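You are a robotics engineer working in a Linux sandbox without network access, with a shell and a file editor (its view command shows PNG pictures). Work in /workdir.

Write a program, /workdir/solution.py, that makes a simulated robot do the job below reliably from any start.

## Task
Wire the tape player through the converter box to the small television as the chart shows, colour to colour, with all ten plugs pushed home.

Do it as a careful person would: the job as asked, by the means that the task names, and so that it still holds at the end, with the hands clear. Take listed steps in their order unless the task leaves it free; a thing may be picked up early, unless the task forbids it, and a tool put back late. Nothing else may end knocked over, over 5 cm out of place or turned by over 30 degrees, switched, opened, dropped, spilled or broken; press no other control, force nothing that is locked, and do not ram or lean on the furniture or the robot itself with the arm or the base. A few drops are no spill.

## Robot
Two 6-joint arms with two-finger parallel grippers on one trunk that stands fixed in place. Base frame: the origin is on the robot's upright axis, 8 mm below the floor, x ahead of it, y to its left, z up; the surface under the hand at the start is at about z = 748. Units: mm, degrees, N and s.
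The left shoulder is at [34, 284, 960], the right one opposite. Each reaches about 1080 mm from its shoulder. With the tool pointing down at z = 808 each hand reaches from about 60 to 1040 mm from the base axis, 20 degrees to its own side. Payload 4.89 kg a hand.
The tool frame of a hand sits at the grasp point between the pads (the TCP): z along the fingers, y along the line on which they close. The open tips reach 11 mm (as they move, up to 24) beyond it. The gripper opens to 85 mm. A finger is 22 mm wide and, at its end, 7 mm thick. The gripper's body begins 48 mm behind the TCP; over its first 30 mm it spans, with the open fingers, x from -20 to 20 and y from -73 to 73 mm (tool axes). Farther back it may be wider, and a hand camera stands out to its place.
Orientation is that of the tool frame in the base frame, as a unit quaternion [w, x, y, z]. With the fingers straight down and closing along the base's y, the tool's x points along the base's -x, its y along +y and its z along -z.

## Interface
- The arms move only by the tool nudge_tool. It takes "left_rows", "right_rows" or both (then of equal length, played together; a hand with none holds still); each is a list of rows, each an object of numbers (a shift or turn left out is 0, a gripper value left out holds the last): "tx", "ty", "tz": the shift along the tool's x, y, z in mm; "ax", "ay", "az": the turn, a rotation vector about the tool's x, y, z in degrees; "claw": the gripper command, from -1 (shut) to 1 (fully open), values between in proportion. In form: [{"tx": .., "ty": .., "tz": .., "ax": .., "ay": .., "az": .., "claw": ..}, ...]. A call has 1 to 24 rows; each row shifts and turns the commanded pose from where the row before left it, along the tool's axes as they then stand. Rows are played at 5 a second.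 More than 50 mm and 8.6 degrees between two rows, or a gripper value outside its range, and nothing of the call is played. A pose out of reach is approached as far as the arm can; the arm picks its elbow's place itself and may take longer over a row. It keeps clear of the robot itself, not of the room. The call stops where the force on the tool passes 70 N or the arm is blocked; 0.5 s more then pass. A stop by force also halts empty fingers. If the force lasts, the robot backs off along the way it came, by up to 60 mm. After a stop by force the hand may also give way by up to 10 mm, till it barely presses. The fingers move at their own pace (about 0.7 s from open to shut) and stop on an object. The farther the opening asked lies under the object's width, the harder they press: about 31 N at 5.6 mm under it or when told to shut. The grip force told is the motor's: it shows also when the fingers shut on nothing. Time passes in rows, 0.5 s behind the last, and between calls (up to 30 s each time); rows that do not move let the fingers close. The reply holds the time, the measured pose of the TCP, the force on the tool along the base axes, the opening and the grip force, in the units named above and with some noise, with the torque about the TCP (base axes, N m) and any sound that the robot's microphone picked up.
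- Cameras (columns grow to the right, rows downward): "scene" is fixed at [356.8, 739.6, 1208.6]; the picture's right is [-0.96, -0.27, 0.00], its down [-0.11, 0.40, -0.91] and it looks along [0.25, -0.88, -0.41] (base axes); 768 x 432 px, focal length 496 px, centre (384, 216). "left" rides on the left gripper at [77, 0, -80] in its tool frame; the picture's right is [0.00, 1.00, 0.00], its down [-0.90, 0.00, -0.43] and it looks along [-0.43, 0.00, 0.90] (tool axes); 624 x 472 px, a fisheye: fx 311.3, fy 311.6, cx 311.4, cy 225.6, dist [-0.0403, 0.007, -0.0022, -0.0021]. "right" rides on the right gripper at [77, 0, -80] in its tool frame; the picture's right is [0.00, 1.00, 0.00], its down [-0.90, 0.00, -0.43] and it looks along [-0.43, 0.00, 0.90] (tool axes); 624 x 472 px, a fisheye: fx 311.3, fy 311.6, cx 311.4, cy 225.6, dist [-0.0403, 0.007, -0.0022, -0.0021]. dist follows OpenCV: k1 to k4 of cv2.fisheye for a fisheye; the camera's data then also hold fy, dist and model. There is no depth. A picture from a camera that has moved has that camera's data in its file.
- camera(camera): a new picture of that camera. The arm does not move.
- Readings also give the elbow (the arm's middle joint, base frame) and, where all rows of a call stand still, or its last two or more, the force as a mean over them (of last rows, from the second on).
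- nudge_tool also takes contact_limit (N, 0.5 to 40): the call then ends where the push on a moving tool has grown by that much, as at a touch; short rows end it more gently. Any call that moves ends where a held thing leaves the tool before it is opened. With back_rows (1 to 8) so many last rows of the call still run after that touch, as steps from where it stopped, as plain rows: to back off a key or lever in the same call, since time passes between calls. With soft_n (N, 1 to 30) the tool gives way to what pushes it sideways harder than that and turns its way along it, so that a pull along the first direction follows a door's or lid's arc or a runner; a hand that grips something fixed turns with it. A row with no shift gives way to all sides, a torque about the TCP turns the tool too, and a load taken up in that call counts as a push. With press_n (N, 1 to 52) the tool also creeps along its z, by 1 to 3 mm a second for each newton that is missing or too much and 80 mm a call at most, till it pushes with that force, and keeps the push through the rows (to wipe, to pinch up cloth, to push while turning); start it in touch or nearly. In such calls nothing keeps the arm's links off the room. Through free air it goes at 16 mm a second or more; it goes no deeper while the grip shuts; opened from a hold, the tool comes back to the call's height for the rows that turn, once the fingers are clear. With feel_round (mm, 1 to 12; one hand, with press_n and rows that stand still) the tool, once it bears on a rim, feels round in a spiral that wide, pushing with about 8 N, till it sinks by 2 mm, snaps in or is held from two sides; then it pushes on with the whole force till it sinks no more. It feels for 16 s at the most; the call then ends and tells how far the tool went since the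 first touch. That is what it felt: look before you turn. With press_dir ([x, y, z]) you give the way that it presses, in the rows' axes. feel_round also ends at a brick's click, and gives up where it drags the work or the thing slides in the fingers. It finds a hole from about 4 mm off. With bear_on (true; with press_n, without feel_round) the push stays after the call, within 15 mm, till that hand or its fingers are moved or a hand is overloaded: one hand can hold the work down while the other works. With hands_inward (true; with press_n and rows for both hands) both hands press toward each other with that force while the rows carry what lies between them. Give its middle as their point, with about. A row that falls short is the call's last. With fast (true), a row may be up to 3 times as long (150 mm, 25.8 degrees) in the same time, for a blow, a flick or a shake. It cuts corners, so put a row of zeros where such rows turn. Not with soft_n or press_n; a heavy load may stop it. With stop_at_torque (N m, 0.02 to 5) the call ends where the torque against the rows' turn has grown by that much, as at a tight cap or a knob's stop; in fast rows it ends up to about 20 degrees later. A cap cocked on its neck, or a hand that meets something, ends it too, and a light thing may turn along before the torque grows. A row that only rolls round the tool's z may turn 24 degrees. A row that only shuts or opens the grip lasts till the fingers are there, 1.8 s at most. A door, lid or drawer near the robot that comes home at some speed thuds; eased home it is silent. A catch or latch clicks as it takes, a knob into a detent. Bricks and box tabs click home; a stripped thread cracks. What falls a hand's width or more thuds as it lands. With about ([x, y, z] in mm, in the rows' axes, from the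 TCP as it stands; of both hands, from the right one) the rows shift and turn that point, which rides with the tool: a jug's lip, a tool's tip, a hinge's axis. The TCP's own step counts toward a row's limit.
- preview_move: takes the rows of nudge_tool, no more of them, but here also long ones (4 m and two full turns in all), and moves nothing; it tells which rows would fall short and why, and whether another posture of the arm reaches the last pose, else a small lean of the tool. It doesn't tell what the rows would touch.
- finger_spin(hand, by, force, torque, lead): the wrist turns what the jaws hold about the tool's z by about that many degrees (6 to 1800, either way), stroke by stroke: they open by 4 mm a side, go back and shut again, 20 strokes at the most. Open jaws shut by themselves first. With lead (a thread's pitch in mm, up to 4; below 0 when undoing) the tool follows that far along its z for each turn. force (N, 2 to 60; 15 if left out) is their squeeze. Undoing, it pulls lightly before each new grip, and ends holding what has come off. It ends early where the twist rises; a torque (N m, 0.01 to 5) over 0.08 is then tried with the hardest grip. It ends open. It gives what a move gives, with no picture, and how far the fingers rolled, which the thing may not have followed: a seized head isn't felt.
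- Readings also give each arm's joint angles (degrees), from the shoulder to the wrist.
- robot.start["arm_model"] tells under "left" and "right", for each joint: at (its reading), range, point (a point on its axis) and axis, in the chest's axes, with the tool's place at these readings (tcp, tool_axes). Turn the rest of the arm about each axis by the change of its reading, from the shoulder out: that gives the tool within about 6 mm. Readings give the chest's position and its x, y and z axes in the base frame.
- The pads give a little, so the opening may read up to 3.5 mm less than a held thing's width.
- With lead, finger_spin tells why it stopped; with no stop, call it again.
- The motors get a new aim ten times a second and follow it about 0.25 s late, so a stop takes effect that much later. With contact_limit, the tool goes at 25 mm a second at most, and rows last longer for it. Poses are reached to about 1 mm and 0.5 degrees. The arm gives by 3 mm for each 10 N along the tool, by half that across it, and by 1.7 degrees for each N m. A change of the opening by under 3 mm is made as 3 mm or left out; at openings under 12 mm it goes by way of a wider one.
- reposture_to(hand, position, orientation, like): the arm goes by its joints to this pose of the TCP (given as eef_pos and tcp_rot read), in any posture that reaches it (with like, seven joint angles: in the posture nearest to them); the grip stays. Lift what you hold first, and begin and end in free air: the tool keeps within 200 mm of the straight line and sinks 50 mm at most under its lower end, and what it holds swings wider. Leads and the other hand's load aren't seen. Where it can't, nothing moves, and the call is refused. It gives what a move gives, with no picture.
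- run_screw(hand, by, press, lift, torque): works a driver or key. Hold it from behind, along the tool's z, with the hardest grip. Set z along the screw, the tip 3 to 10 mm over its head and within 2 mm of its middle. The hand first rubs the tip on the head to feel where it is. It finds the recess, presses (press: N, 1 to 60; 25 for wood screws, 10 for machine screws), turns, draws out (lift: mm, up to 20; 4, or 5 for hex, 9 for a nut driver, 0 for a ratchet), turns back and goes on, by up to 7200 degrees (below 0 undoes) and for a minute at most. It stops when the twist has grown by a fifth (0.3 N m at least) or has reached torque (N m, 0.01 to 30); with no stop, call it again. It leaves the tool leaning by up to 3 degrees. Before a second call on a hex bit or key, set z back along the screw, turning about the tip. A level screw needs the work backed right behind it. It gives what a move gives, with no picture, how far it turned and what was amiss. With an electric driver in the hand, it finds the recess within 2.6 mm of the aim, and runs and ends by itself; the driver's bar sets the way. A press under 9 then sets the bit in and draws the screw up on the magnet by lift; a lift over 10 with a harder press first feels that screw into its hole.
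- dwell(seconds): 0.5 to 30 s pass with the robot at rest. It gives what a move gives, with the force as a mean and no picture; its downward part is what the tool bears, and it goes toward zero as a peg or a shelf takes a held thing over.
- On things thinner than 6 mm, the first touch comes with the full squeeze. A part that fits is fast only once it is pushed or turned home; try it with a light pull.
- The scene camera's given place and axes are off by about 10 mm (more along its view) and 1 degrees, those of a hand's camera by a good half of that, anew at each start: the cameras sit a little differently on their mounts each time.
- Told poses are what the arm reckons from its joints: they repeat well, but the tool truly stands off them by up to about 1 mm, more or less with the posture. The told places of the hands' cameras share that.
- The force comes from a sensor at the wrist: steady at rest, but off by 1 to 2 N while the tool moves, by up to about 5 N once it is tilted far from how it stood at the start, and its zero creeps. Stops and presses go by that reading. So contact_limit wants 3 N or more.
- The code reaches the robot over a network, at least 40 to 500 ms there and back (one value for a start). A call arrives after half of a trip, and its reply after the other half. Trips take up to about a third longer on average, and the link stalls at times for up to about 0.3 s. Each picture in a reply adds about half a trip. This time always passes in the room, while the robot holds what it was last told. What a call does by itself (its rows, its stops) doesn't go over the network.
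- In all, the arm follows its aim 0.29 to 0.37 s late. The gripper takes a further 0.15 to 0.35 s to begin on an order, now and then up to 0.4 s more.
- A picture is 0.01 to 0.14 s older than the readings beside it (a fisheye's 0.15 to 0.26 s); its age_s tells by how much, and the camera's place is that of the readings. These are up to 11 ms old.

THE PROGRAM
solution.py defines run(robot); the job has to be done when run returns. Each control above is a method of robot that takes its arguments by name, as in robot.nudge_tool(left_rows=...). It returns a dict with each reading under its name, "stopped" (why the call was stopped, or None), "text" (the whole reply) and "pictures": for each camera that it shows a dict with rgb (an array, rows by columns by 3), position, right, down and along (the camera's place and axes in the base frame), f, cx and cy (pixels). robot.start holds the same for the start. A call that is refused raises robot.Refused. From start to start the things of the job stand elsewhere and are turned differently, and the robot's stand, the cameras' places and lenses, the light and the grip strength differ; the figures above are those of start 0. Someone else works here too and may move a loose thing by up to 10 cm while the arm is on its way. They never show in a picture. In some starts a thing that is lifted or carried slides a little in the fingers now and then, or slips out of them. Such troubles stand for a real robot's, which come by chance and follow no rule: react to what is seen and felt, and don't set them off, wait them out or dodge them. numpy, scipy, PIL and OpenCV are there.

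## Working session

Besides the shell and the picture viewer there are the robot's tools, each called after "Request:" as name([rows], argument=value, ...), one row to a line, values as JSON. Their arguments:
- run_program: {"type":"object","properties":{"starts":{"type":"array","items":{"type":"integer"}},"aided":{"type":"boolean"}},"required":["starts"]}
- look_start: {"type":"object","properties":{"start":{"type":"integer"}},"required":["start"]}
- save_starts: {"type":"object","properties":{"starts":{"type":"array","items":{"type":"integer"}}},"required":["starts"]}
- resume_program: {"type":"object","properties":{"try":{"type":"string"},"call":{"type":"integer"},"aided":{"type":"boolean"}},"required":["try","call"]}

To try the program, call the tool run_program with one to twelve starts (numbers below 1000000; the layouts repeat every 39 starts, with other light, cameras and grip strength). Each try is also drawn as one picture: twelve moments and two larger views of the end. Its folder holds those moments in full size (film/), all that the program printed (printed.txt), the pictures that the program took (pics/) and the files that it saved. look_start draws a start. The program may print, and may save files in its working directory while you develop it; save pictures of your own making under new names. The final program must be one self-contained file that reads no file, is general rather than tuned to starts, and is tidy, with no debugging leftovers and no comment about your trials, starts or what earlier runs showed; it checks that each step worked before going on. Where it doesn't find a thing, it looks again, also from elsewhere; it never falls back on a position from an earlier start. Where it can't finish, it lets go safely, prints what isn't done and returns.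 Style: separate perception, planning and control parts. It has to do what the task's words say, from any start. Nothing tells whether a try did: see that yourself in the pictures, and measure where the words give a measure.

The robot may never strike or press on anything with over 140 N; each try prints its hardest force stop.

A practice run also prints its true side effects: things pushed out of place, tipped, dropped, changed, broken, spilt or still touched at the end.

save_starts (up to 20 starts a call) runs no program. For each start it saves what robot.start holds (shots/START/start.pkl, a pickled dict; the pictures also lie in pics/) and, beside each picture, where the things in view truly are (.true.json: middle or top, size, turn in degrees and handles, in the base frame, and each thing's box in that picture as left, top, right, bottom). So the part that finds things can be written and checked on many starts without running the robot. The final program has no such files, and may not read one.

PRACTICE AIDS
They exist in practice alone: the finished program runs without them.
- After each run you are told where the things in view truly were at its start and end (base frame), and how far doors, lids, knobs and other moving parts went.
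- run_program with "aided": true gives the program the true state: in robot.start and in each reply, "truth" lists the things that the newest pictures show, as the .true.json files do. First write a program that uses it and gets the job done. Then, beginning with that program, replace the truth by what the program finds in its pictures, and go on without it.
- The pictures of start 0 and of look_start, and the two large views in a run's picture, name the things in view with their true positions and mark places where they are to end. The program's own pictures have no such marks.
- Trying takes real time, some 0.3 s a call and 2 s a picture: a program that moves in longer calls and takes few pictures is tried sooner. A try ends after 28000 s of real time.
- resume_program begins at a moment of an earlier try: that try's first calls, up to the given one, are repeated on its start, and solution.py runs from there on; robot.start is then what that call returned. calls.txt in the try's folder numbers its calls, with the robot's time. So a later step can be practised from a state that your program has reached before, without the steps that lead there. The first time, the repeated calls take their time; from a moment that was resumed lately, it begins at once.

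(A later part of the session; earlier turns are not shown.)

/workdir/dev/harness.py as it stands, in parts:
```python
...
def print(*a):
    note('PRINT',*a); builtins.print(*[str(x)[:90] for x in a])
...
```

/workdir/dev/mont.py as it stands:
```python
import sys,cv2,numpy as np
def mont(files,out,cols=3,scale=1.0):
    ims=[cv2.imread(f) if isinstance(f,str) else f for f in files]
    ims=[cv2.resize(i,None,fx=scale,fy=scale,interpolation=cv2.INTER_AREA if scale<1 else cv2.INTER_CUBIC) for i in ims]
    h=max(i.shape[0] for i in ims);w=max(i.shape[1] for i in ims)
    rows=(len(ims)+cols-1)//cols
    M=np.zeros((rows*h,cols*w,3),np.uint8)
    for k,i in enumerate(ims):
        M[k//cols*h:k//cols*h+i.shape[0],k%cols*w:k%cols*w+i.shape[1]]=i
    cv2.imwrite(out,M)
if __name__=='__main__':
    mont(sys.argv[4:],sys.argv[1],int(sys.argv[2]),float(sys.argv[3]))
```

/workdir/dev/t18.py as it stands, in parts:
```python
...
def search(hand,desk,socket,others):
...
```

```bash
cd /workdir && for r in runs/014_*; do echo "== $r"; W=150 dev/lg $(basename $r) "PRINT|HAUL|no brace|push behind|PULL|SHORT|firm|yielding|rim|missed"; done
```

```text
== runs/014_start1
[119s v29] push 0 0 yielding 17.9 TRUE [-1.2 0. -1.] pitch -0 nose [-1.2 -0.1 -1.1]
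[132s v33] confirm red plug in the player empty False 0.98 [-1.9 0.8 -0.2] phono [729 127 785] y4 p0 s0.00 err[2.7 -0.7 -0.4] 2 1
[164s v34] push behind home 12.2 3.5 phono [729 127 785] y4 p0 s0.00 err[-0.3 -0.4 0.7] -0 -1
[168s v34] SHORT right [-0.4 -1.4 26.9] ["right joints allow a turn about the tool's z of"]
[297s v57] SHORT left [1.12 1.17 -15.16] ["left joints allow a turn about the tool's z of", 'stopped in row 8 (left hand)']
[320s v58] SHORT left [-3.1 2.4 30.9] ["left joints allow a turn about the tool's z of"]
[536s v94] SHORT left [-1.5 2.5 29.6] ["left joints allow a turn about the tool's z of"]
[822s v142] push 0 0 yielding 17.1 TRUE [0.1 0.7 -0.1] pitch 0 nose [0.1 0.6 -0.1]
[835s v146] confirm white plug in the player empty False 0.97 [-4.3 0.8 0.9] phono [739 163 785] y6 p0 s0.00 err[4.5 -0.3 -0.4] 1 1
[867s v147] push behind home 12.6 3.2 phono [739 163 785] y6 p0 s0.00 err[0.5 0.1 -0.4] -0 0
[871s v147] SHORT right [-1.5 -1. 26.8] ["right joints allow a turn about the tool's z of"]
[889s v151] confirm yellow plug in the player empty False 0.97 [-0.2 0.3 0.3] phono [735 202 785] y6 p0 s0.00 err[0.3 -0.1 -0.4] -0 0
[898s v155] confirm white plug in the player empty False 0.97 [-0.5 0.3 0.7] phono [740 163 785] y6 p0 s0.00 err[0.9 0. -0.4] 1 0
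[907s v159] confirm red plug in the player empty False 0.98 [-0. 0.2 -0.9] phono [744 123 785] y6 p0 s0.00 err[0.5 -0.5 -0.3] -0 -1
[916s v163] confirm red plug in the converter empty False 0.98 [0.8 0. -1.1] phono [724 20 784] y2 p0 s0.00 err[-0.7 -0.4 -0.6] 0 -1
[931s v167] confirm white plug in the converter empty False 0.97 [0.8 0. -0.5] phono [725 -19 785] y2 p0 s0.00 err[-0.6 -0.1 -0.2] 0 0
[940s v171] confirm yellow plug in the converter empty False 0.97 [1.2 0.2 -0.9] phono [727 -59 785] y2 p0 s0.00 err[-1. -0. -0.2] 0 0
[949s v175] confirm black plug in the converter empty False 0.97 [0.4 -0.8 -0.] hdmi [732 -114 785] y2 p0 s0.00 err[0.3 0.9 -0.2] -1 1
[958s v179] confirm grey plug in the converter empty False 0.98 [0.5 0.2 -0.6] barrel [731 -164 785] y2 p0 s0.00 err[-1. -0. 0.9] 0 -2
[967s v183] confirm grey plug in the television empty False 0.98 [-0.5 0. 0.1] usb [760 -257 785] y2 p0 s0.00 err[0.8 0.4 -0.2] 1 0
[976s v187] confirm black plug in the television empty False 0.96 [0.1 -0.2 -0.6] hdmi [761 -306 785] y2 p0 s0.00 err[0.8 -0.3 0.7] 2 -1
[979s v187] PRINT All ten plugs are home.
== runs/014_start10
[279s v52] SHORT left [0.93 0.07 -17.32] ["left joints allow a turn about the tool's z of", 'stopped in row 8 (left hand)']
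[302s v53] SHORT left [-2.6 2.9 28.1] ["left joints allow a turn about the tool's z of"]
[516s v88] SHORT left [-1.11 0.08 -17.42] ["left joints allow a turn about the tool's z of", 'stopped in row 8 (left hand)']
[537s v89] SHORT left [-1.8 2.9 26.8] ["left joints allow a turn about the tool's z of"]
[869s v141] confirm yellow plug in the player empty False 0.97 [0.5 -0. -0.6] phono [827 178 792] y-2 p0 s0.00 err[0.1 0.1 0.5] -0 0
[880s v145] confirm white plug in the player empty False 0.97 [0.3 -0.3 0.6] phono [826 138 792] y-2 p0 s0.00 err[-0.5 0.2 0.4] -0 1
[891s v149] confirm red plug in the player empty False 0.98 [0.2 0.1 -0.7] phono [824 98 792] y-2 p0 s0.00 err[0. 0.2 0.5] 1 0
[908s v153] confirm red plug in the converter empty False 0.98 [0.7 -0. 0.1] phono [817 -1 792] y-4 p0 s0.00 err[-1. 0. -0.4] 0 -1
[919s v157] confirm white plug in the converter empty False 0.97 [0.6 0. 0.2] phono [814 -41 792] y-4 p0 s0.00 err[-0.8 0.1 -0.5] 0 0
[929s v161] confirm yellow plug in the converter empty False 0.98 [0.7 0.2 -0.6] phono [811 -80 792] y-4 p0 s0.00 err[-1.5 0.2 -0.5] 0 0
[940s v165] confirm black plug in the converter empty False 0.97 [0.4 -0.7 0.2] hdmi [810 -135 792] y-4 p0 s0.00 err[-0.3 0.5 -0.5] -1 0
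[951s v169] confirm grey plug in the converter empty False 0.97 [0.8 0.2 0.4] barrel [804 -185 792] y-4 p0 s0.00 err[-1. 0.6 -0.5] 0 0
[961s v173] confirm grey plug in the television empty False 0.97 [-0.4 0.1 1.9] usb [788 -284 792] y-3 p0 s0.00 err[-0.5 0.4 -0.5] 0 1
[972s v177] confirm black plug in the television empty False 0.96 [0.3 0.3 -0.1] hdmi [786 -334 792] y-3 p0 s0.00 err[0.3 0.3 -0.5] 1 -1
[976s v177] PRINT All ten plugs are home.
== runs/014_start11
[274s v54] SHORT left [-0.46 -0.31 -16.56] ["left joints allow a turn about the tool's z of", 'stopped in row 8 (left hand)']
[299s v55] push 0 0 firm 10.3 TRUE [-6.8 0.1 2.4] pitch -5 nose [-6.9 0.6 0.4]
[304s v55] SHORT left [-2.3 3. 27.1] ["left joints allow a turn about the tool's z of"]
[322s v59] confirm black plug in the television empty False 0.84 [-6.3 -0.9 -7.9] hdmi [808 -294 785] y-3 p0 s0.00 err[9.8 0.2 5.4] -0 -23
[330s v60] PULL OUT 21.3
[339s v60] PRINT black lead: the black plug in the television has to be put in again
[455s v83] SHORT left [-0.45 -0.59 -15.75] ["left joints allow a turn about the tool's z of", 'stopped in row 8 (left hand)']
[481s v84] SHORT left [-2.8 1.6 28.5] ["left joints allow a turn about the tool's z of"]
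[508s v91] HAUL open 20.0 snags 0 cost 18 tilt 3 entry [10. 17.32 0.] [-88.52 -22.18 -6.58] by [-127.62 58.85 0.] [-3.87 0. -73.91]
[666s v118] SHORT left [-0.09 0.13 -15.65] ["left joints allow a turn about the tool's z of", 'stopped in row 9 (left hand)']
[690s v119] SHORT left [-1.6 2.4 26.7] ["left joints allow a turn about the tool's z of"]
[1007s v171] confirm yellow plug in the player empty False 0.98 [0.1 0.1 -0.4] phono [855 226 785] y4 p0 s0.00 err[0.1 0.4 0.7] -0 0
[1017s v175] confirm white plug in the player empty False 0.97 [-0.5 0.4 0.8] phono [858 186 785] y4 p0 s0.00 err[1.1 0.4 -0.3] 1 0
[1027s v179] confirm red plug in the player empty False 0.98 [-0.1 0.4 -0.6] phono [860 146 785] y4 p0 s0.00 err[1.3 0.5 0.7] 1 0
[1036s v183] confirm red plug in the converter empty False 0.98 [0.7 0.2 -0.7] phono [827 50 785] y-3 p0 s0.00 err[-0. 1. 0.7] -0 0
[1046s v187] confirm white plug in the converter empty False 0.97 [0.7 0.1 0.] phono [825 10 785] y-3 p0 s0.00 err[-0.4 -0. 0.7] 1 0
[1062s v191] confirm yellow plug in the converter empty False 0.97 [0.5 0.2 -1.1] phono [822 -30 785] y-3 p0 s0.00 err[0.1 -0. -0.] 1 0
[1072s v195] confirm black plug in the converter empty False 0.96 [0. -2.2 -1.3] hdmi [821 -85 785] y-3 p0 s0.00 err[1.8 2.2 0.9] -4 -1
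[1083s v199] confirm grey plug in the converter empty False 0.97 [0.6 0.2 -0.1] barrel [816 -135 785] y-3 p0 s0.00 err[0.5 0.4 -0.1] 1 1
[1093s v203] confirm grey plug in the television empty False 0.97 [0.1 -0.1 1.6] usb [801 -243 785] y-2 p0 s0.00 err[0.5 1.1 0.] 0 3
[1103s v207] confirm black plug in the television empty False 0.93 [-0.1 1.4 -1.7] hdmi [800 -293 785] y-2 p0 s0.00 err[1.3 -1.2 0.9] 5 -1
[1106s v207] PRINT All ten plugs are home.
== runs/014_start12
[312s v52] SHORT left [1.78 -0.14 -15.53] ["left joints allow a turn about the tool's z of", 'stopped in row 8 (left hand)']
[335s v53] SHORT left [-2.5 3.3 31.] ["left joints allow a turn about the tool's z of"]
[434s v65] push 0 0 firm 11.3 TRUE [-5.8 -0.6 0.4] pitch 2 nose [-5.8 -0.9 1.1]
[452s v69] confirm black plug in the converter empty False 0.97 [-4.5 0.4 1.3] hdmi [787 -110 779] y4 p0 s0.00 err[4.8 0.1 -0.6] -0 1
[476s v70] push behind home 9.0 2.8 hdmi [787 -110 779] y4 p0 s0.00 err[0.8 -0.6 1.3] 1 -2
[636s v93] SHORT left [-0.57 -1.85 -15.73] ["left joints allow a turn about the tool's z of", 'stopped in row 9 (left hand)']
[663s v94] SHORT left [-2.4 3.7 28.9] ["left joints allow a turn about the tool's z of"]
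[939s v130] push 0 0 rim -1.2 TRUE [1.4 0.1 -1.9] pitch -2 nose [1.4 0.8 -3.]
[1066s v147] confirm yellow plug in the player empty False 0.98 [0.2 0.4 0.6] phono [764 204 779] y4 p0 s0.00 err[-1. -0.5 -0.3] 0 0
[1079s v151] confirm white plug in the player empty False 0.97 [0.4 0.1 0.4] phono [767 164 779] y4 p0 s0.00 err[-0.1 -0.3 -0.3] 0 0
[1091s v155] confirm red plug in the player empty False 0.98 [-0. -0. -0.3] phono [770 125 779] y4 p0 s0.00 err[-0.1 -0.1 -0.3] 0 0
[1103s v159] confirm red plug in the converter empty False 0.98 [0.9 0. -0.3] phono [775 25 779] y4 p0 s0.00 err[-0.8 0.3 -0.3] -0 0
[1122s v163] confirm white plug in the converter empty False 0.97 [0.6 0.3 0.3] phono [779 -15 779] y4 p0 s0.00 err[-0.5 0.4 0.3] -0 0
[1134s v167] confirm yellow plug in the converter empty False 0.98 [0.7 0.6 0.1] phono [781 -55 779] y4 p0 s0.00 err[0.1 0.3 0.3] 1 0
[1146s v171] confirm black plug in the converter empty False 0.97 [0.4 0.2 0.6] hdmi [787 -110 779] y4 p0 s0.00 err[0.8 0.3 0.3] -0 -1
[1158s v175] confirm grey plug in the converter empty False 0.98 [0.8 0.3 0.3] barrel [788 -160 779] y4 p0 s0.00 err[-0.1 0.5 0.3] -0 0
[1170s v179] confirm grey plug in the television empty False 0.97 [-0.5 0.4 0.7] usb [827 -265 779] y1 p0 s0.00 err[0.1 0.6 0.3] -0 0
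[1182s v183] confirm black plug in the television empty False 0.97 [0.2 0.4 -0.6] hdmi [827 -315 779] y1 p0 s0.00 err[0.8 -0.5 0.3] 1 -1
[1186s v183] PRINT All ten plugs are home.
== runs/014_start13
[262s v52] SHORT left [0.96 0.39 -15.14] ["left joints allow a turn about the tool's z of", 'stopped in row 8 (left hand)']
[284s v53] SHORT left [-2.8 1.8 27.9] ["left joints allow a turn about the tool's z of"]
[506s v89] SHORT left [-2.2 1.8 27.4] ["left joints allow a turn about the tool's z of"]
[814s v141] confirm yellow plug in the player empty False 0.97 [0.1 0.1 0.4] phono [786 304 791] y3 p0 s0.00 err[-0.2 0.4 0.6] -0 0
[823s v145] confirm white plug in the player empty False 0.97 [-0.1 0.5 1.5] phono [787 264 791] y2 p0 s0.00 err[0.4 -0.6 -0.5] 0 1
[833s v149] confirm red plug in the player empty False 0.98 [0. 0.2 -0.7] phono [789 224 791] y2 p0 s0.00 err[0.2 -0.4 0.6] 0 0
[843s v153] confirm red plug in the converter empty False 0.98 [0.9 -0.1 -0.5] phono [796 119 790] y3 p0 s0.00 err[-0.1 0.1 0.6] 0 -1
[853s v157] confirm white plug in the converter empty False 0.97 [0.8 0.3 -0.3] phono [798 79 790] y3 p0 s0.00 err[-0.9 0.2 -0.5] 0 0
[862s v161] confirm yellow plug in the converter empty False 0.97 [1. 0.4 -0.3] phono [800 39 790] y3 p0 s0.00 err[-0.7 0.3 -0.5] 0 0
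[878s v165] confirm black plug in the converter empty False 0.97 [0.7 -0.2 0.3] hdmi [806 -16 791] y3 p0 s0.00 err[0.4 -0. 0.1] -1 1
[888s v169] confirm grey plug in the converter empty False 0.98 [1.1 0.4 -0.4] barrel [806 -66 791] y3 p0 s0.00 err[-0.2 0.1 0.1] 0 0
[898s v173] confirm grey plug in the television empty False 0.97 [-0.1 -0.6 1.6] usb [830 -179 791] y3 p0 s0.00 err[0.1 1. 0.1] 0 2
[908s v177] confirm black plug in the television empty False 0.97 [0.5 -0.5 -0.2] hdmi [833 -229 791] y3 p0 s0.00 err[0.3 0.7 1.1] 0 0
[912s v177] PRINT All ten plugs are home.
== runs/014_start15
[262s v53] SHORT left [-0.9 2.5 27.1] ["left joints allow a turn about the tool's z of"]
[476s v89] SHORT left [-1.6 1.3 27.3] ["left joints allow a turn about the tool's z of"]
[761s v141] confirm yellow plug in the player empty False 0.97 [0.1 0.1 0.5] phono [733 296 775] y12 p0 s0.00 err[-0.3 0.3 -0.2] 0 0
[770s v145] confirm white plug in the player empty False 0.97 [-0.2 0.1 1.2] phono [741 257 775] y13 p0 s0.00 err[-0.5 0.4 -1.3] 1 1
[779s v149] confirm red plug in the player empty False 0.98 [0.3 0. -0.4] phono [750 218 775] y12 p0 s0.00 err[-0.1 0.4 -0.2] 0 0
[788s v153] confirm red plug in the converter empty False 0.98 [0.9 0. -0.] phono [736 115 775] y5 p0 s0.00 err[-1.3 0.3 -0.2] -0 -1
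[797s v157] confirm white plug in the converter empty False 0.97 [0.5 -0. 0.6] phono [739 75 775] y5 p0 s0.00 err[-1.1 0.4 -0.3] 1 0
[806s v161] confirm yellow plug in the converter empty False 0.97 [0.8 0.3 0.5] phono [742 35 775] y5 p0 s0.00 err[-0.9 0.5 -0.3] 1 0
[821s v165] confirm black plug in the converter empty False 0.97 [0.3 -0.5 0.6] hdmi [749 -19 775] y4 p0 s0.00 err[-0.2 0.6 -0.8] -1 1
[830s v169] confirm grey plug in the converter empty False 0.98 [0.5 -0. 0.3] barrel [750 -69 775] y4 p0 s0.00 err[-0.5 0.8 0.2] 0 -1
[840s v173] confirm grey plug in the television empty False 0.97 [0.2 -0.1 1.3] usb [754 -188 775] y7 p0 s0.00 err[-0.8 1. 0.2] 1 1
[849s v177] confirm black plug in the television empty False 0.96 [0.9 0. 0.2] hdmi [759 -238 775] y7 p0 s0.00 err[-0.2 0.2 0.2] 2 -1
[852s v177] PRINT All ten plugs are home.
== runs/014_start2
[362s v64] SHORT left [0.25 0.24 -15.87] ["left joints allow a turn about the tool's z of", 'stopped in row 8 (left hand)']
[387s v65] SHORT left [-3.1 2.8 28.4] ["left joints allow a turn about the tool's z of"]
[533s v88] SHORT left [-0.77 0.28 -14.26] ["left joints allow a turn about the tool's z of", 'stopped in row 9 (left hand)']
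[560s v89] SHORT left [-2.3 2.2 29.1] ["left joints allow a turn about the tool's z of"]
[899s v141] confirm yellow plug in the player empty False 0.97 [-0.1 0.2 0.3] phono [812 315 789] y6 p0 s0.00 err[0.2 -0.5 0.5] 0 0
[910s v145] confirm white plug in the player empty False 0.97 [-0.4 0.5 -0.1] phono [817 275 789] y6 p0 s0.00 err[0.6 -0.2 -0.6] 0 1
[921s v149] confirm red plug in the player empty False 0.98 [0.2 0.3 -1.1] phono [821 236 789] y6 p0 s0.00 err[0.7 -0. 0.5] 0 0
[932s v153] confirm red plug in the converter empty False 0.98 [0.4 -0.1 -0.9] phono [805 131 788] y4 p0 s0.00 err[0.1 -0.3 0.3] 0 -1
[943s v157] confirm white plug in the converter empty False 0.97 [0.1 0. 0.] phono [808 91 788] y4 p0 s0.00 err[0. -0.2 -0.7] 0 0
[954s v161] confirm yellow plug in the converter empty False 0.97 [0.6 0.3 -0.9] phono [811 52 788] y4 p0 s0.00 err[-0. -0.1 -0.7] 0 0
[972s v165] confirm black plug in the converter empty False 0.97 [0.2 -0.4 -0.1] hdmi [817 -2 789] y4 p0 s0.00 err[0.7 0.4 0.7] -1 0
[983s v169] confirm grey plug in the converter empty False 0.98 [0.5 0.2 0.6] barrel [818 -53 789] y4 p0 s0.00 err[0.3 0.6 -0.3] 0 0
[994s v173] confirm grey plug in the television empty False 0.97 [-0. -0.3 1.7] usb [830 -170 789] y4 p0 s0.00 err[-0.1 0.5 -1.3] 1 3
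[1005s v177] confirm black plug in the television empty False 0.96 [0.5 0.6 0.2] hdmi [834 -221 789] y4 p0 s0.00 err[0.2 0.3 -0.3] 2 1
[1009s v177] PRINT All ten plugs are home.
== runs/014_start20
[262s v54] SHORT left [0.93 0.37 -15.14] ["left joints allow a turn about the tool's z of", 'stopped in row 9 (left hand)']
[284s v55] SHORT left [-3.7 1.9 26.6] ["left joints allow a turn about the tool's z of"]
[484s v90] SHORT left [-0.14 -1.09 -15.04] ["left joints allow a turn about the tool's z of", 'stopped in row 8 (left hand)']
[509s v91] SHORT left [-2.5 3.1 25.8] ["left joints allow a turn about the tool's z of"]
[693s v124] SHORT left [3.83 -30.56 2.57] ["left joints allow a turn about the tool's z of", 'stopped in row 4 (left hand)']
[694s v124] SHORT left [0.73 -24.46 1.67] ["left joints allow a turn about the tool's z of", 'stopped in row 1 (left hand)']
[696s v124] SHORT left [0.93 -19.56 0.87] ["left joints allow a turn about the tool's z of", 'stopped in row 1 (left hand)']
[711s v124] PRINT white lead: the lead is held back
[727s v131] HAUL open 20.0 snags 0 cost 8 tilt 3 entry None [-86.15 -1.8 -6.3] by [21.45 -15.11 0.] [0.7 -0. 13.36]
[892s v162] confirm yellow plug in the player empty False 0.98 [0.4 0.4 -0.1] phono [849 242 775] y8 p0 s0.00 err[0.5 0.6 0.1] 0 0
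[902s v166] confirm white plug in the player empty False 0.98 [-0.3 0.4 0.7] phono [855 203 775] y8 p0 s0.00 err[0.1 0.3 0.] 1 1
[912s v170] confirm red plug in the player empty False 0.98 [0.9 0.8 -0.6] phono [860 163 775] y8 p0 s0.00 err[0.1 0.3 0.2] 0 -1
[921s v174] confirm red plug in the converter empty False 0.98 [0.7 0. 0.] phono [838 58 775] y3 p0 s0.00 err[-0.3 1. -0.] 0 0
[931s v178] confirm white plug in the converter empty False 0.97 [0.4 0.3 0.1] phono [840 18 775] y3 p0 s0.00 err[-0.2 1. -0.] 0 0
[947s v182] confirm yellow plug in the converter empty False 0.96 [1.1 0. -0.8] phono [842 -22 776] y3 p0 s0.00 err[-0.1 0.7 1.4] -0 0
[956s v186] confirm black plug in the converter empty False 0.97 [1. -0.2 -1.9] hdmi [847 -77 776] y3 p0 s0.00 err[0.8 0.7 1.4] -0 -1
[965s v190] confirm grey plug in the converter empty False 0.98 [1.1 -0.1 -0.7] barrel [847 -127 776] y3 p0 s0.00 err[0.1 0.8 1.4] -0 0
[975s v194] confirm grey plug in the television empty False 0.98 [0.5 -0.5 0.4] usb [882 -237 776] y-1 p0 s0.00 err[0.2 1.4 0.4] -0 1
[984s v198] confirm black plug in the television empty False 0.94 [0.5 1.3 -1.9] hdmi [881 -287 776] y-1 p0 s0.00 err[1.9 -1.3 1.3] 4 -2
[988s v198] PRINT All ten plugs are home.
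== runs/014_start22
[304s v52] SHORT left [0.46 1.21 -16.51] ["left joints allow a turn about the tool's z of", 'stopped in row 9 (left hand)']
[333s v53] SHORT left [-3.6 1.9 29.] ["left joints allow a turn about the tool's z of"]
[573s v88] SHORT left [0.32 -0.93 -15.4] ["left joints allow a turn about the tool's z of", 'stopped in row 8 (left hand)']
[600s v89] SHORT left [-2. 2.6 28.7] ["left joints allow a turn about the tool's z of"]
[973s v141] confirm yellow plug in the player empty False 0.98 [0.4 0.2 -0.1] phono [827 319 781] y8 p0 s0.00 err[-0.4 -0.7 0.4] -0 0
[985s v145] confirm white plug in the player empty False 0.97 [-0.2 0.4 1.3] phono [832 279 781] y8 p0 s0.00 err[0.1 -0.6 -0.7] 1 1
[997s v149] confirm red plug in the player empty False 0.98 [0.2 0.4 -0.7] phono [838 239 781] y8 p0 s0.00 err[0.6 -0.3 0.4] 1 0
[1009s v153] confirm red plug in the converter empty False 0.98 [0.8 -0.1 -0.4] phono [834 137 781] y7 p0 s0.00 err[-0. 0.4 0.2] -0 -1
[1021s v157] confirm white plug in the converter empty False 0.97 [0.6 0.1 0.3] phono [839 97 781] y7 p0 s0.00 err[-0.3 -0.3 0.2] -0 0
[1033s v161] confirm yellow plug in the converter empty False 0.98 [0.5 0.3 0.2] phono [844 57 781] y7 p0 s0.00 err[-0.5 -0. 0.2] -0 0
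[1045s v165] confirm black plug in the converter empty False 0.96 [0.8 -0.8 -0.8] hdmi [853 3 781] y7 p0 s0.00 err[0.2 0. 0.2] -1 0
[1063s v169] confirm grey plug in the converter empty False 0.97 [0.2 -0.3 -0.] barrel [857 -47 781] y7 p0 s0.00 err[0. -0.7 0.4] 0 -1
[1076s v173] confirm grey plug in the television empty False 0.98 [-0.2 -0.3 0.9] usb [877 -163 781] y8 p0 s0.00 err[1. -0. -0.6] 0 2
[1088s v177] confirm black plug in the television empty False 0.96 [0.2 0.3 -1.1] hdmi [885 -212 781] y9 p0 s0.00 err[1.1 -0.6 0.3] 3 -1
[1093s v177] PRINT All ten plugs are home.
== runs/014_start23
[310s v52] SHORT left [-0.26 1.48 -17.76] ["left joints allow a turn about the tool's z of", 'stopped in row 7 (left hand)']
[338s v53] SHORT left [-3.8 3.2 30.8] ["left joints allow a turn about the tool's z of"]
[390s v62] PRINT black lead: the fingers shut to 0 mm instead of 21 mm
[410s v69] HAUL open 20.0 snags 0 cost -2 tilt 3 entry None [-39.14 0.36 -5.06] by [40.22 -8.24 0.] [4.1 -0. 78.27]
[671s v108] SHORT left [1.72 0.1 -17.11] ["left joints allow a turn about the tool's z of", 'stops so far', 'stopped in row 8 (left hand)']
[698s v109] SHORT left [-3. 2.6 32.4] ["left joints allow a turn about the tool's z of", 'stops so far']
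[964s v146] PRINT white lead: the fingers shut to 4 mm instead of 12 mm
[1015s v157] HAUL open 20.0 snags 0 cost -2 tilt 3 entry None [-36.9 -0. -6.13] by [80.46 -5.24 0.] [-0.2 -0. -3.89]
[1249s v190] confirm yellow plug in the player empty False 0.98 [-0.6 0.1 0.6] phono [880 173 782] y-3 p0 s0.00 err[0.2 -0.2 -0.6] 0 0
[1261s v194] confirm white plug in the player empty False 0.97 [-1. 0.1 0.9] phono [878 133 782] y-3 p0 s0.00 err[0.4 0. -0.6] 0 1
[1273s v198] confirm red plug in the player empty False 0.98 [-0.1 0.5 -0.4] phono [876 93 782] y-3 p0 s0.00 err[-0.1 -0.2 -0.6] 0 0
[1292s v202] confirm red plug in the converter empty False 0.98 [0.9 -0.1 -0.3] phono [847 -7 783] y-4 p0 s0.00 err[-1.1 0.2 -0.1] -1 -1
[1304s v206] confirm white plug in the converter empty False 0.97 [0.9 0.2 -0.] phono [844 -46 783] y-4 p0 s0.00 err[-0.6 0.2 -0.2] 0 0
[1315s v210] confirm yellow plug in the converter empty False 0.98 [0.6 0.4 -0.3] phono [842 -86 783] y-4 p0 s0.00 err[-1.2 0.2 -0.2] 0 0
[1327s v214] confirm black plug in the converter empty False 0.97 [0.3 -0.1 0.6] hdmi [841 -141 783] y-4 p0 s0.00 err[-0.7 0.5 -0.2] -1 0
[1339s v218] confirm grey plug in the converter empty False 0.98 [0.8 0.2 0.7] barrel [835 -191 783] y-4 p0 s0.00 err[-1.2 0.6 -0.2] 0 0
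[1351s v222] confirm grey plug in the television empty False 0.97 [-0.1 -0.1 1.2] usb [851 -307 783] y-4 p0 s0.00 err[-0.3 1.1 -0.2] 0 1
[1364s v226] confirm black plug in the television empty False 0.96 [0.5 -0.6 -0.8] hdmi [848 -357 783] y-4 p0 s0.00 err[-0.4 1. -0.2] 0 -1
[1368s v226] PRINT All ten plugs are home.
== runs/014_start4
[267s v52] SHORT left [-0.13 0.42 -15.66] ["left joints allow a turn about the tool's z of", 'stopped in row 8 (left hand)']
[292s v53] SHORT left [-1.6 2.4 25.2] ["left joints allow a turn about the tool's z of"]
[334s v62] PRINT black lead: the fingers shut to 0 mm instead of 21 mm
[523s v97] SHORT left [1.39 0.46 -14.35] ["left joints allow a turn about the tool's z of", 'stopped in row 8 (left hand)']
[548s v98] SHORT left [-1. 1.5 25.6] ["left joints allow a turn about the tool's z of"]
[850s v150] confirm yellow plug in the player empty False 0.97 [0.5 0.1 -1.2] phono [785 213 781] y-4 p0 s0.00 err[-0.4 -1.6 0.3] -0 0
[860s v154] confirm white plug in the player empty False 0.97 [-0.4 -0.2 0.9] phono [782 173 781] y-4 p0 s0.00 err[-0.2 -1.3 0.3] -0 0
[869s v158] confirm red plug in the player empty False 0.98 [0.2 0.5 -1.4] phono [779 133 781] y-4 p0 s0.00 err[-0.1 -1.4 0.3] -0 0
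[879s v162] confirm red plug in the converter empty False 0.98 [0.7 0.2 -0.7] phono [767 26 781] y-6 p0 s0.00 err[-0.8 -0.7 0.1] -0 0
[895s v166] confirm white plug in the converter empty False 0.97 [0.1 0.2 0.6] phono [763 -12 781] y-6 p0 s0.00 err[-0.7 0.1 0.2] -0 0
[904s v170] confirm yellow plug in the converter empty False 0.97 [0.5 0.1 0.2] phono [759 -52 781] y-6 p0 s0.00 err[-1. 0.3 0.2] -0 0
[914s v174] confirm black plug in the converter empty False 0.97 [0.5 -0.8 -0.3] hdmi [756 -107 781] y-6 p0 s0.00 err[0. 0.9 0.2] -1 0
[924s v178] confirm grey plug in the converter empty False 0.97 [0.5 0.1 0.6] barrel [748 -157 781] y-6 p0 s0.00 err[-0.5 0.2 0.2] -0 0
[933s v182] confirm grey plug in the television empty False 0.97 [-0.2 0.3 -1.2] usb [739 -253 781] y-0 p0 s0.00 err[0.4 -0.2 1.1] -0 -3
[943s v186] confirm black plug in the television empty False 0.96 [-0. 0.6 0.1] hdmi [739 -303 781] y-0 p0 s0.00 err[0.2 -0.3 0.2] 2 -1
[946s v186] PRINT All ten plugs are home.
== runs/014_start8
[274s v53] SHORT left [-2. 2.4 28.2] ["left joints allow a turn about the tool's z of"]
[488s v89] SHORT left [-2.2 0.2 27.4] ["left joints allow a turn about the tool's z of"]
[536s v98] PRINT yellow lead: the fingers shut to 3 mm instead of 12 mm
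[825s v150] confirm yellow plug in the player empty False 0.98 [-0.1 -0.1 1.1] phono [755 287 783] y-1 p0 s0.00 err[0. -0.6 -0.4] 0 0
[835s v154] confirm white plug in the player empty False 0.97 [-0.5 -0.5 1.4] phono [754 247 783] y-1 p0 s0.00 err[0.4 0.7 -0.4] 0 0
[844s v158] confirm red plug in the player empty False 0.98 [-0.1 0.3 -0.7] phono [754 207 783] y-1 p0 s0.00 err[0.6 -0.3 -0.3] -0 -1
[854s v162] confirm red plug in the converter empty False 0.98 [0.9 -0. -0.5] phono [750 107 782] y-1 p0 s0.00 err[-1.5 -0. -0.5] 1 0
[863s v166] confirm white plug in the converter empty False 0.97 [0.5 0.1 -0.2] phono [749 67 782] y-1 p0 s0.00 err[-0.5 0. -0.5] 1 -1
[873s v170] confirm yellow plug in the converter empty False 0.97 [0.7 0.2 0.7] phono [748 27 782] y-1 p0 s0.00 err[-0.5 0.1 -0.6] 1 1
[888s v174] confirm black plug in the converter empty False 0.97 [0.4 -1. -0.3] hdmi [749 -28 783] y-1 p0 s0.00 err[0.8 0.3 0.1] -1 0
[899s v178] confirm grey plug in the converter empty False 0.97 [0.8 0.2 0.] barrel [745 -78 783] y-1 p0 s0.00 err[-0.7 0.3 0.2] 1 -1
[908s v182] confirm grey plug in the television empty False 0.97 [-0.1 -0.3 1.2] usb [725 -192 783] y3 p0 s0.00 err[-0.1 0.3 -0.9] 1 2
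[918s v186] confirm black plug in the television empty False 0.96 [0.3 -0.2 -0.6] hdmi [728 -242 783] y3 p0 s0.00 err[0.3 0.4 0.1] 1 -1
[921s v186] PRINT All ten plugs are home.
```

```bash
cd /workdir && cat dev/v.py dev/env.py && cat > dev/t23.py <<'EOF'
import sys,pickle,numpy as np
# t23.py RUN colour : true track of plugs
def load(p):
    f=open(p,'rb')
    while True:
        try: yield pickle.load(f)
        except EOFError: return
run,col=sys.argv[1:3]
last={}
for i,v in enumerate(load(f'runs/{run}/views.pkl')):
    ps=[t for t in v['truth'] or [] if col in t['name'] and 'plug' in t['name']]
    for t in ps:
        s=np.r_[t['centre'],t['yaw'],t['tilt']]
        if not any(np.abs(s-o).max()<1.01 for o in last.values()):
            print(i,v['tag'],round(v['t']),s)
            last[len(last)]=s
EOF
python dev/t23.py 014_start11 black | tail -22; echo; python dev/t23.py 014_start20 black | tail -8;  echo; python dev/t23.py 014_start23 black | head -12; echo; python dev/t23.py 014_start4 black | head -12; echo; python dev/t23.py 014_start8 yellow | head
```

```text
# v.py RUN i j k ... -> dev/m.png
exec(open('/workdir/dev/env.py').read())
D=load('/workdir/runs/'+sys.argv[1])
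ims=[]
for i in map(int,sys.argv[2:]):
    im=upright(D[i]['rgb']); cv2.putText(im,f"{i} {D[i]['tag']} {D[i]['t']:.0f}s",(5,20),0,0.6,(0,255,255),1); ims.append(im)
while len(ims)%3 and len(ims)>3: ims.append(ims[0]*0)
cv2.imwrite('/workdir/dev/m.png',np.vstack([np.hstack(ims[i:i+3]) for i in range(0,len(ims),3)]))
import glob as _g
for _f in sorted(_g.glob('/workdir/src/*.py')): exec(compile(open(_f).read(),_f,'exec'))
import pickle,glob,sys,time,os
sys.path.insert(0,'/workdir/dev')
from mont import mont
np.set_printoptions(precision=2,suppress=True,linewidth=200)
cal4=pickle.load(open('/workdir/dev/cal4.pkl','rb'))
def n2w(n): return None if n is None else 155*np.exp([n[0]+0.05,0,n[1]-0.06])-3
def mkview(d): return View(d['rgb'],Pose(*d['told']),Pose(*d['pose']),Pose(*d['tool']),d['opening'],np.array([311.3,311.6]),np.array([311.4,225.6]),np.array([-0.0403,0.007,-0.0022,-0.0021]))
def load(path):
    out=[]
    with open(path+'/views.pkl','rb') as f:
        while True:
            try: d=pickle.load(f)
            except EOFError: break
            if 'png' in d: d['rgb']=cv2.imdecode(d['png'],1)
            d['view']=mkview(d)
            if d.get('faces'): d['desk']=Desk({k:Pose(*d['faces'][k.name]) for k in (CONVERTER,PLAYER,TELEVISION) if k.name in d['faces']},d['white'] if 'white' in d else n2w(d['neutral']),{SOCKETS[i] for i in d.get('filled',[])})
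            out.append(d)
    return out
def true_tv(D,z):
    tv=[t for d in D for t in d['truth'] if 'telev' in t['name']][0]
    return Pose(np.array([*tv['centre'][:2],z]),heading(tv['yaw']+90)).moved(-70)
def upright(rgb): return np.ascontiguousarray(rgb[::-1,::-1,::-1])
def load_old(run):
    D=load(run); cal5=pickle.load(open('/workdir/dev/cal5.pkl','rb'))
    for d in D:
        m,f,n=cal5[run.split('_')[1],d['hand']]
        d['view']=replace(d['view'],pose=d['view'].told.moved(*m))
        d['desk']=Desk({k:Pose(*f[k.name]) for k in (CONVERTER,PLAYER,TELEVISION)},n2w(n))
    return D
def true_plugs(truth):
    out=[]
    for t in truth or []:
        if 'plug' in t['name'] and 'size' in t:
            k={(12,52):PHONO,(12,48):BARREL,(21,47):HDMI,(17,47):USB}[round(t['size'][0]),round(t['size'][2])]
            out.append(Plug(t['name'].split()[0],k,Pose(np.array(t['centre'],float),heading(t['yaw']+90,t['tilt']-90)).moved((k.tail-k.nose)/2)))
    return out
def draw_plug(im,view,plug,col=(0,255,0),k=1,off=(0,0)):
    for part in plug.kind.parts[:-1]:
        c=cv2.convexHull((((view.project(plug.pose.at(part))-off+0.5)*k-0.5)*16).round().astype(np.int32))
        cv2.polylines(im,[c],True,col,1,cv2.LINE_AA,4)
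def shade_img(t):
    im=t.shades@np.array([[255,0,0],[200,200,0],[0,60,255],[0,200,120]])
    return (np.clip(im,0,255)*(0.25+0.75*t.known[...,None])+40*(1-t.known[...,None])).astype(np.uint8)
def crop(t,plugs,r=45,k=4,shade=False,at=None):
    c=t.view.project(plugs[0].pose.p if at is None else at).astype(int); o=c-r
    im=shade_img(t) if shade else t.view.rgb
    im=np.pad(im,((300,300),(300,300),(0,0)))[o[1]+300:o[1]+300+2*r,o[0]+300:o[0]+300+2*r]
    im=cv2.resize(im,None,fx=k,fy=k,interpolation=cv2.INTER_CUBIC)
    for p,col in zip(plugs,[(255,255,255),(255,0,255),(0,255,255)]): draw_plug(im,t.view,p,col,k,o)
    return upright(im)
53 inspect 261 [ 732. -130.  749.  -87.   90.]
53 inspect 261 [ 712. -296.  814.  -94.   60.]
54 insert 299 [ 733. -131.  749.  -79.   90.]
54 insert 299 [ 801. -295.  787.  -92.   83.]
55 find_mouth 315 [ 801. -294.  776.  -93.  113.]
60 find_plugs 341 [ 733. -131.  749.  -75.   90.]
60 find_plugs 341 [ 723. -290.  749.  -92.   90.]
69 inspect 376 [711. -70. 816. -94.  75.]
69 inspect 376 [ 724. -284.  749. -111.   90.]
70 inspect 379 [725. -86. 816. -94.  75.]
71 insert 398 [820. -85. 785. -94.  88.]
71 insert 398 [ 725. -283.  749. -120.   90.]
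81 inspect 439 [ 696. -279.  814.  -94.   59.]
82 inspect 442 [ 710. -297.  814.  -94.   59.]
83 insert 477 [820. -85. 785. -93.  90.]
83 insert 477 [ 807. -295.  786.  -94.   87.]
92 take 523 [ 807. -295.  784.  -92.   90.]
93 haul 534 [ 807. -293.  784.  -98.   91.]
94 find_plugs 540 [819. -87. 785. -89.  90.]
94 find_plugs 540 [ 798. -292.  786.  -96.   87.]
105 insert 601 [ 798. -292.  785.  -96.   89.]
118 insert 685 [ 798. -292.  784.  -97.   91.]

54 insert 279 [730.  53. 740. -15.  85.]
54 insert 279 [ 880. -287.  776.  -91.   89.]
64 inspect 334 [734. -74. 812. -87.  82.]
65 inspect 336 [749. -89. 812. -87.  82.]
66 insert 358 [846. -78. 776. -87.  89.]
76 inspect 402 [ 879. -286.  775.  -96.   90.]
78 insert 423 [846. -78. 775. -87.  91.]
90 insert 504 [ 879. -286.  775.  -95.   92.]

0 measure_desk 10 [675. -84. 747. -86.  90.]
0 measure_desk 10 [ 682. -194.  747.  -86.   90.]
50 inspect 292 [676. -85. 747. -74.  90.]
50 inspect 292 [ 737. -341.  812.  -94.   58.]
51 inspect 295 [ 751. -359.  812.  -94.   58.]
52 insert 334 [ 848. -358.  783.  -94.   90.]
61 take 386 [686. -67. 748. -15.  91.]
71 haul 436 [ 756. -116.  749.  -93.   88.]
72 find_plugs 443 [ 747. -105.  747.  -52.   90.]
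81 inspect 484 [ 730. -127.  814.  -93.   74.]
82 inspect 488 [ 744. -144.  814.  -93.   74.]
83 insert 512 [ 841. -142.  784.  -94.   88.]

0 measure_desk 9 [610. -53. 745. -79.  90.]
0 measure_desk 9 [ 627. -162.  745.  -82.   90.]
26 inspect 101 [611. -49. 745. -90.  89.]
38 inspect 173 [583.  39. 748. -57.  78.]
40 insert 198 [631.  39. 746. -58.  88.]
50 inspect 251 [ 627. -295.  810.  -90.   58.]
51 inspect 253 [ 642. -311.  810.  -90.   58.]
52 insert 287 [ 738. -303.  782.  -90.   87.]
61 take 330 [621.  44. 745. -24.  90.]
62 find_plugs 337 [616.  46. 746. -11.  89.]
70 take 364 [619.  46. 746. -11.  89.]
71 inspect 375 [643. -88. 815. -95.  74.]

0 measure_desk 8 [ 622.  161.  747. -115.   90.]
0 measure_desk 8 [ 577.   61.  747. -114.   89.]
26 inspect 96 [ 577.   62.  748. -116.   85.]
28 insert 119 [ 577.   63.  747. -117.   90.]
38 inspect 163 [ 562.   67.  756. -114.  102.]
39 inspect 165 [ 561.   64.  754. -117.  101.]
40 insert 186 [ 592.   85.  752. -101.   93.]
97 take 532 [ 640.  155.  751. -170.  105.]
97 take 532 [ 593.   85.  747. -104.   90.]
98 find_plugs 538 [ 638.  147.  747. -111.   90.]
```

```bash
cd /workdir && python dev/v.py 014_start23 57 60 61 && cp dev/m.png dev/m1.png && python dev/v.py 014_start4 57 60 61 && cp dev/m.png dev/m2.png && python dev/v.py 014_start8 93 96 97 && python -c "
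import cv2,numpy as np
cv2.imwrite('dev/m.png',np.vstack([cv2.imread(f'dev/{n}.png') for n in ('m1','m2','m')]))"; grep -n "v6[012]\]" runs/014_start4/log.txt | cut -c1-220; grep -n "v9[678]\]" runs/014_start8/log.txt | cut -c1-220
```

```text
81:[318s v60] close ['hdmi [631  39 746] y33 p-0 s0.96 err[-0.3 -0.4  0. ] 2 2']
82:[318s v60] grasp open 27 snags 15 cost 29 tilt 14 entry None cord 29 tries 1
83:[328s v61]   STOP stopped in row 1 (right hand): the force on the tool changed by as much as was asked; the commanded pose now lies on the row's lin [ 0.3 -0.7 -0.4]
84:[330s v62] gripped 0.0 [-0.98  0.79 -7.89]
85:[334s v62] PRINT black lead: the fingers shut to 0 mm instead of 21 mm
138:[518s v96] close ['phono [617 164 747] y-24 p1 s0.92 err[-1.2  0.5  0.3] -0 1']
139:[518s v96] grasp open 28 snags 6 cost 12 tilt 15 entry [ -6.   -10.39   0.  ] cord 29 tries 1
140:[532s v98] gripped 2.9 [-2.13  0.85 -4.73]
141:[536s v98] PRINT yellow lead: the fingers shut to 3 mm instead of 12 mm
```

View /workdir/dev/m.png

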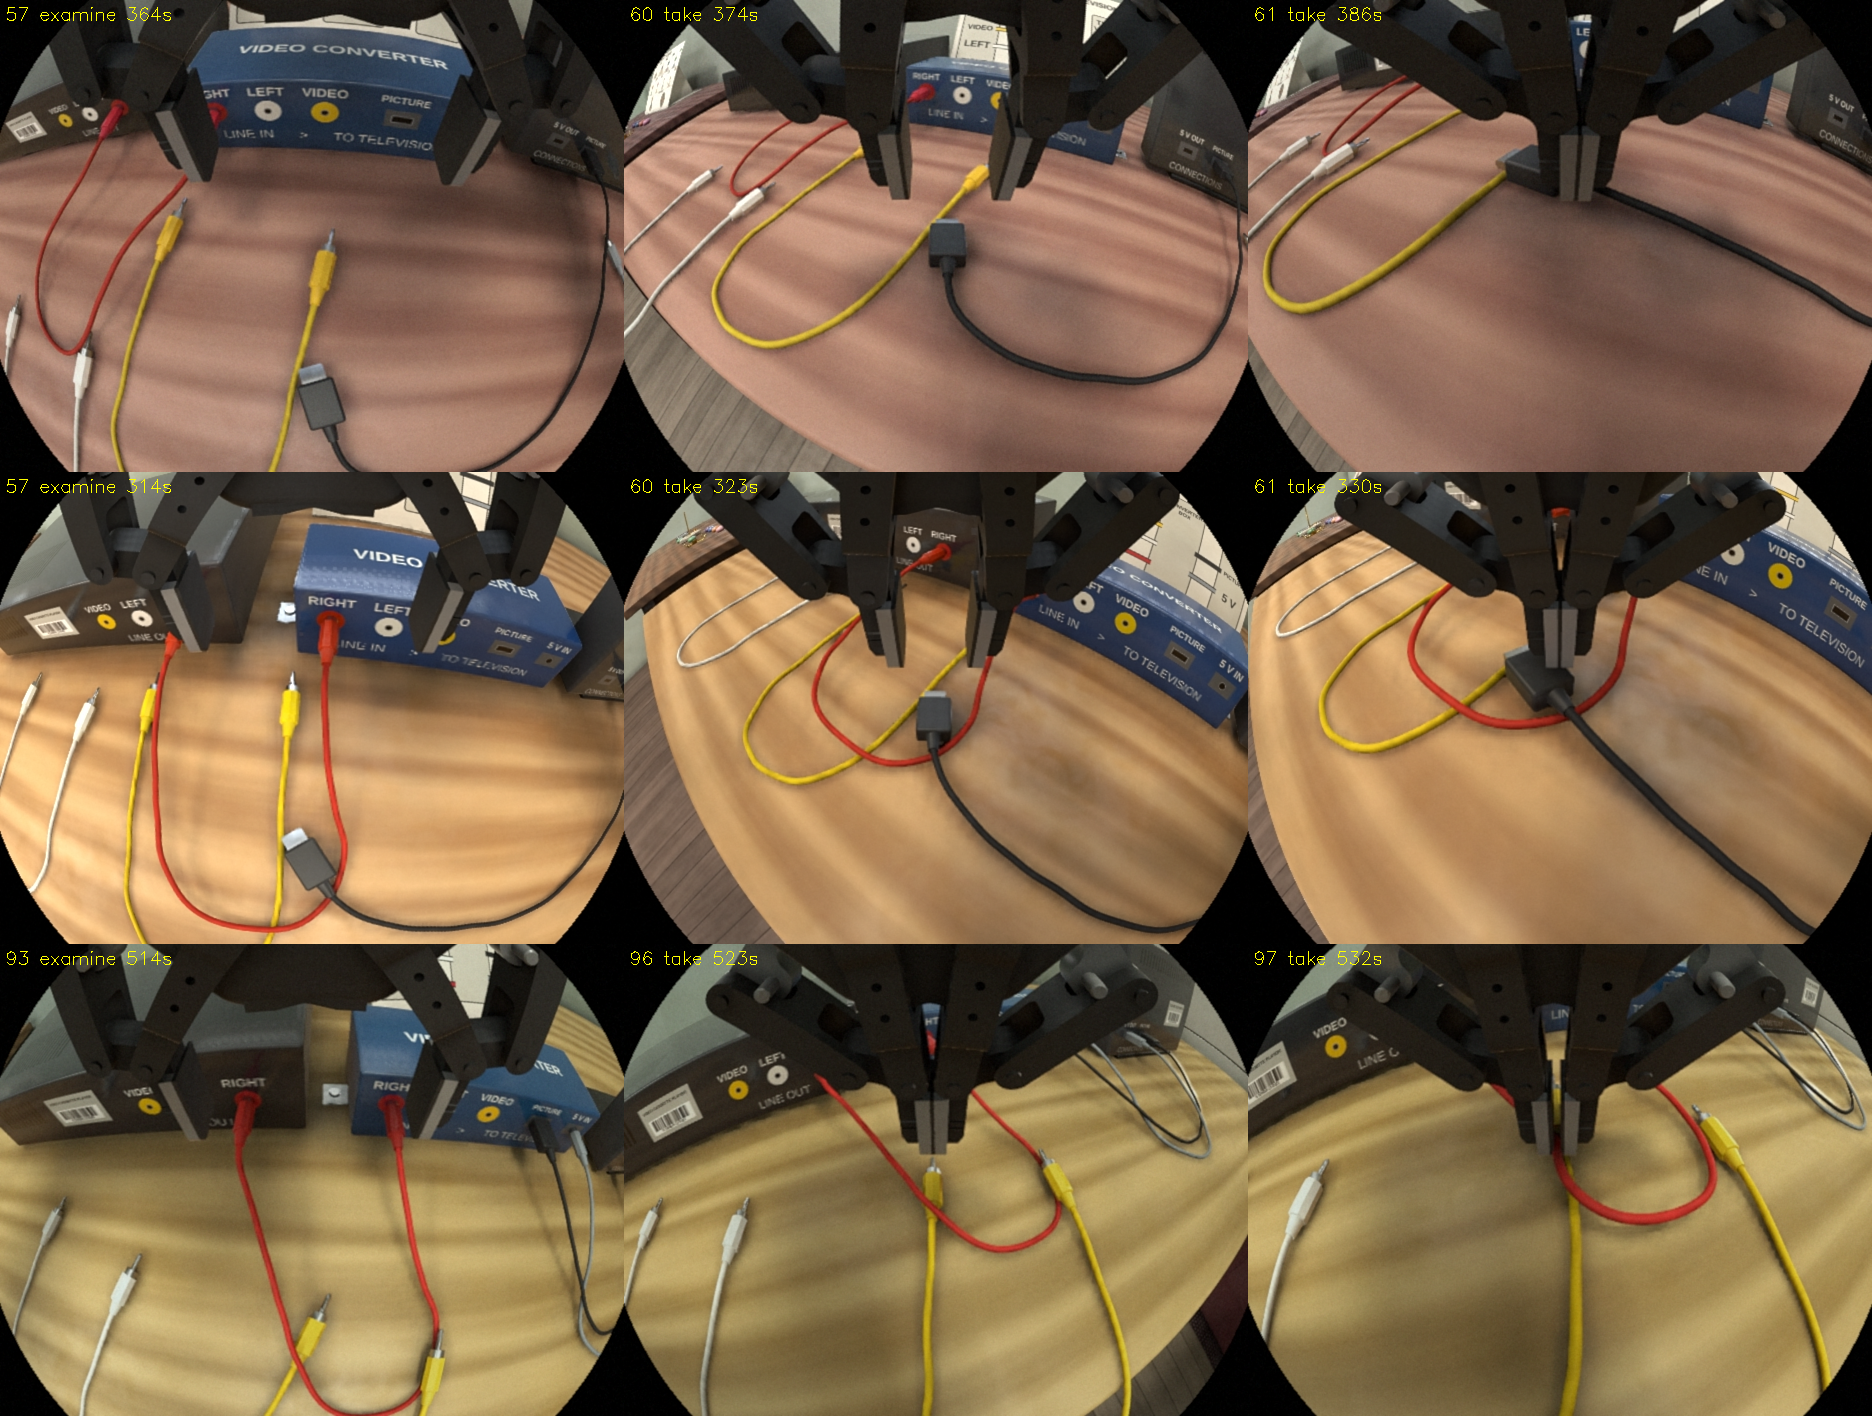

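```bash
cd /workdir && python - <<'EOF'
import re,glob
rows=[]
for f in sorted(glob.glob('runs/0*/log.txt')):
    if int(f[5:8])<7: continue
    L=open(f).read().splitlines()
    for i,l in enumerate(L):
        m=re.search(r'gripped ([\d.]+) \[(.*)\]',l)
        if m:
            v=[float(x) for x in m[2].split()]
            stop='STOP' in L[i-1]
            nxt=next((x for x in L[i+1:i+14] if 'PRINT' in x or 'held' in x or 'overview' in x),'')
            rows.append((v[2],f[5:-8],float(m[1]),v[:2],stop,nxt[:110]))
print(len(rows))
for r in sorted(rows)[:32]: print(r)
print([r[:3] for r in rows if 'shut to' in r[5]])
EOF
```

```text
Traceback (most recent call last):
  File "<stdin>", line 9, in <module>
ValueError: could not convert string to float: '0.15]'
```

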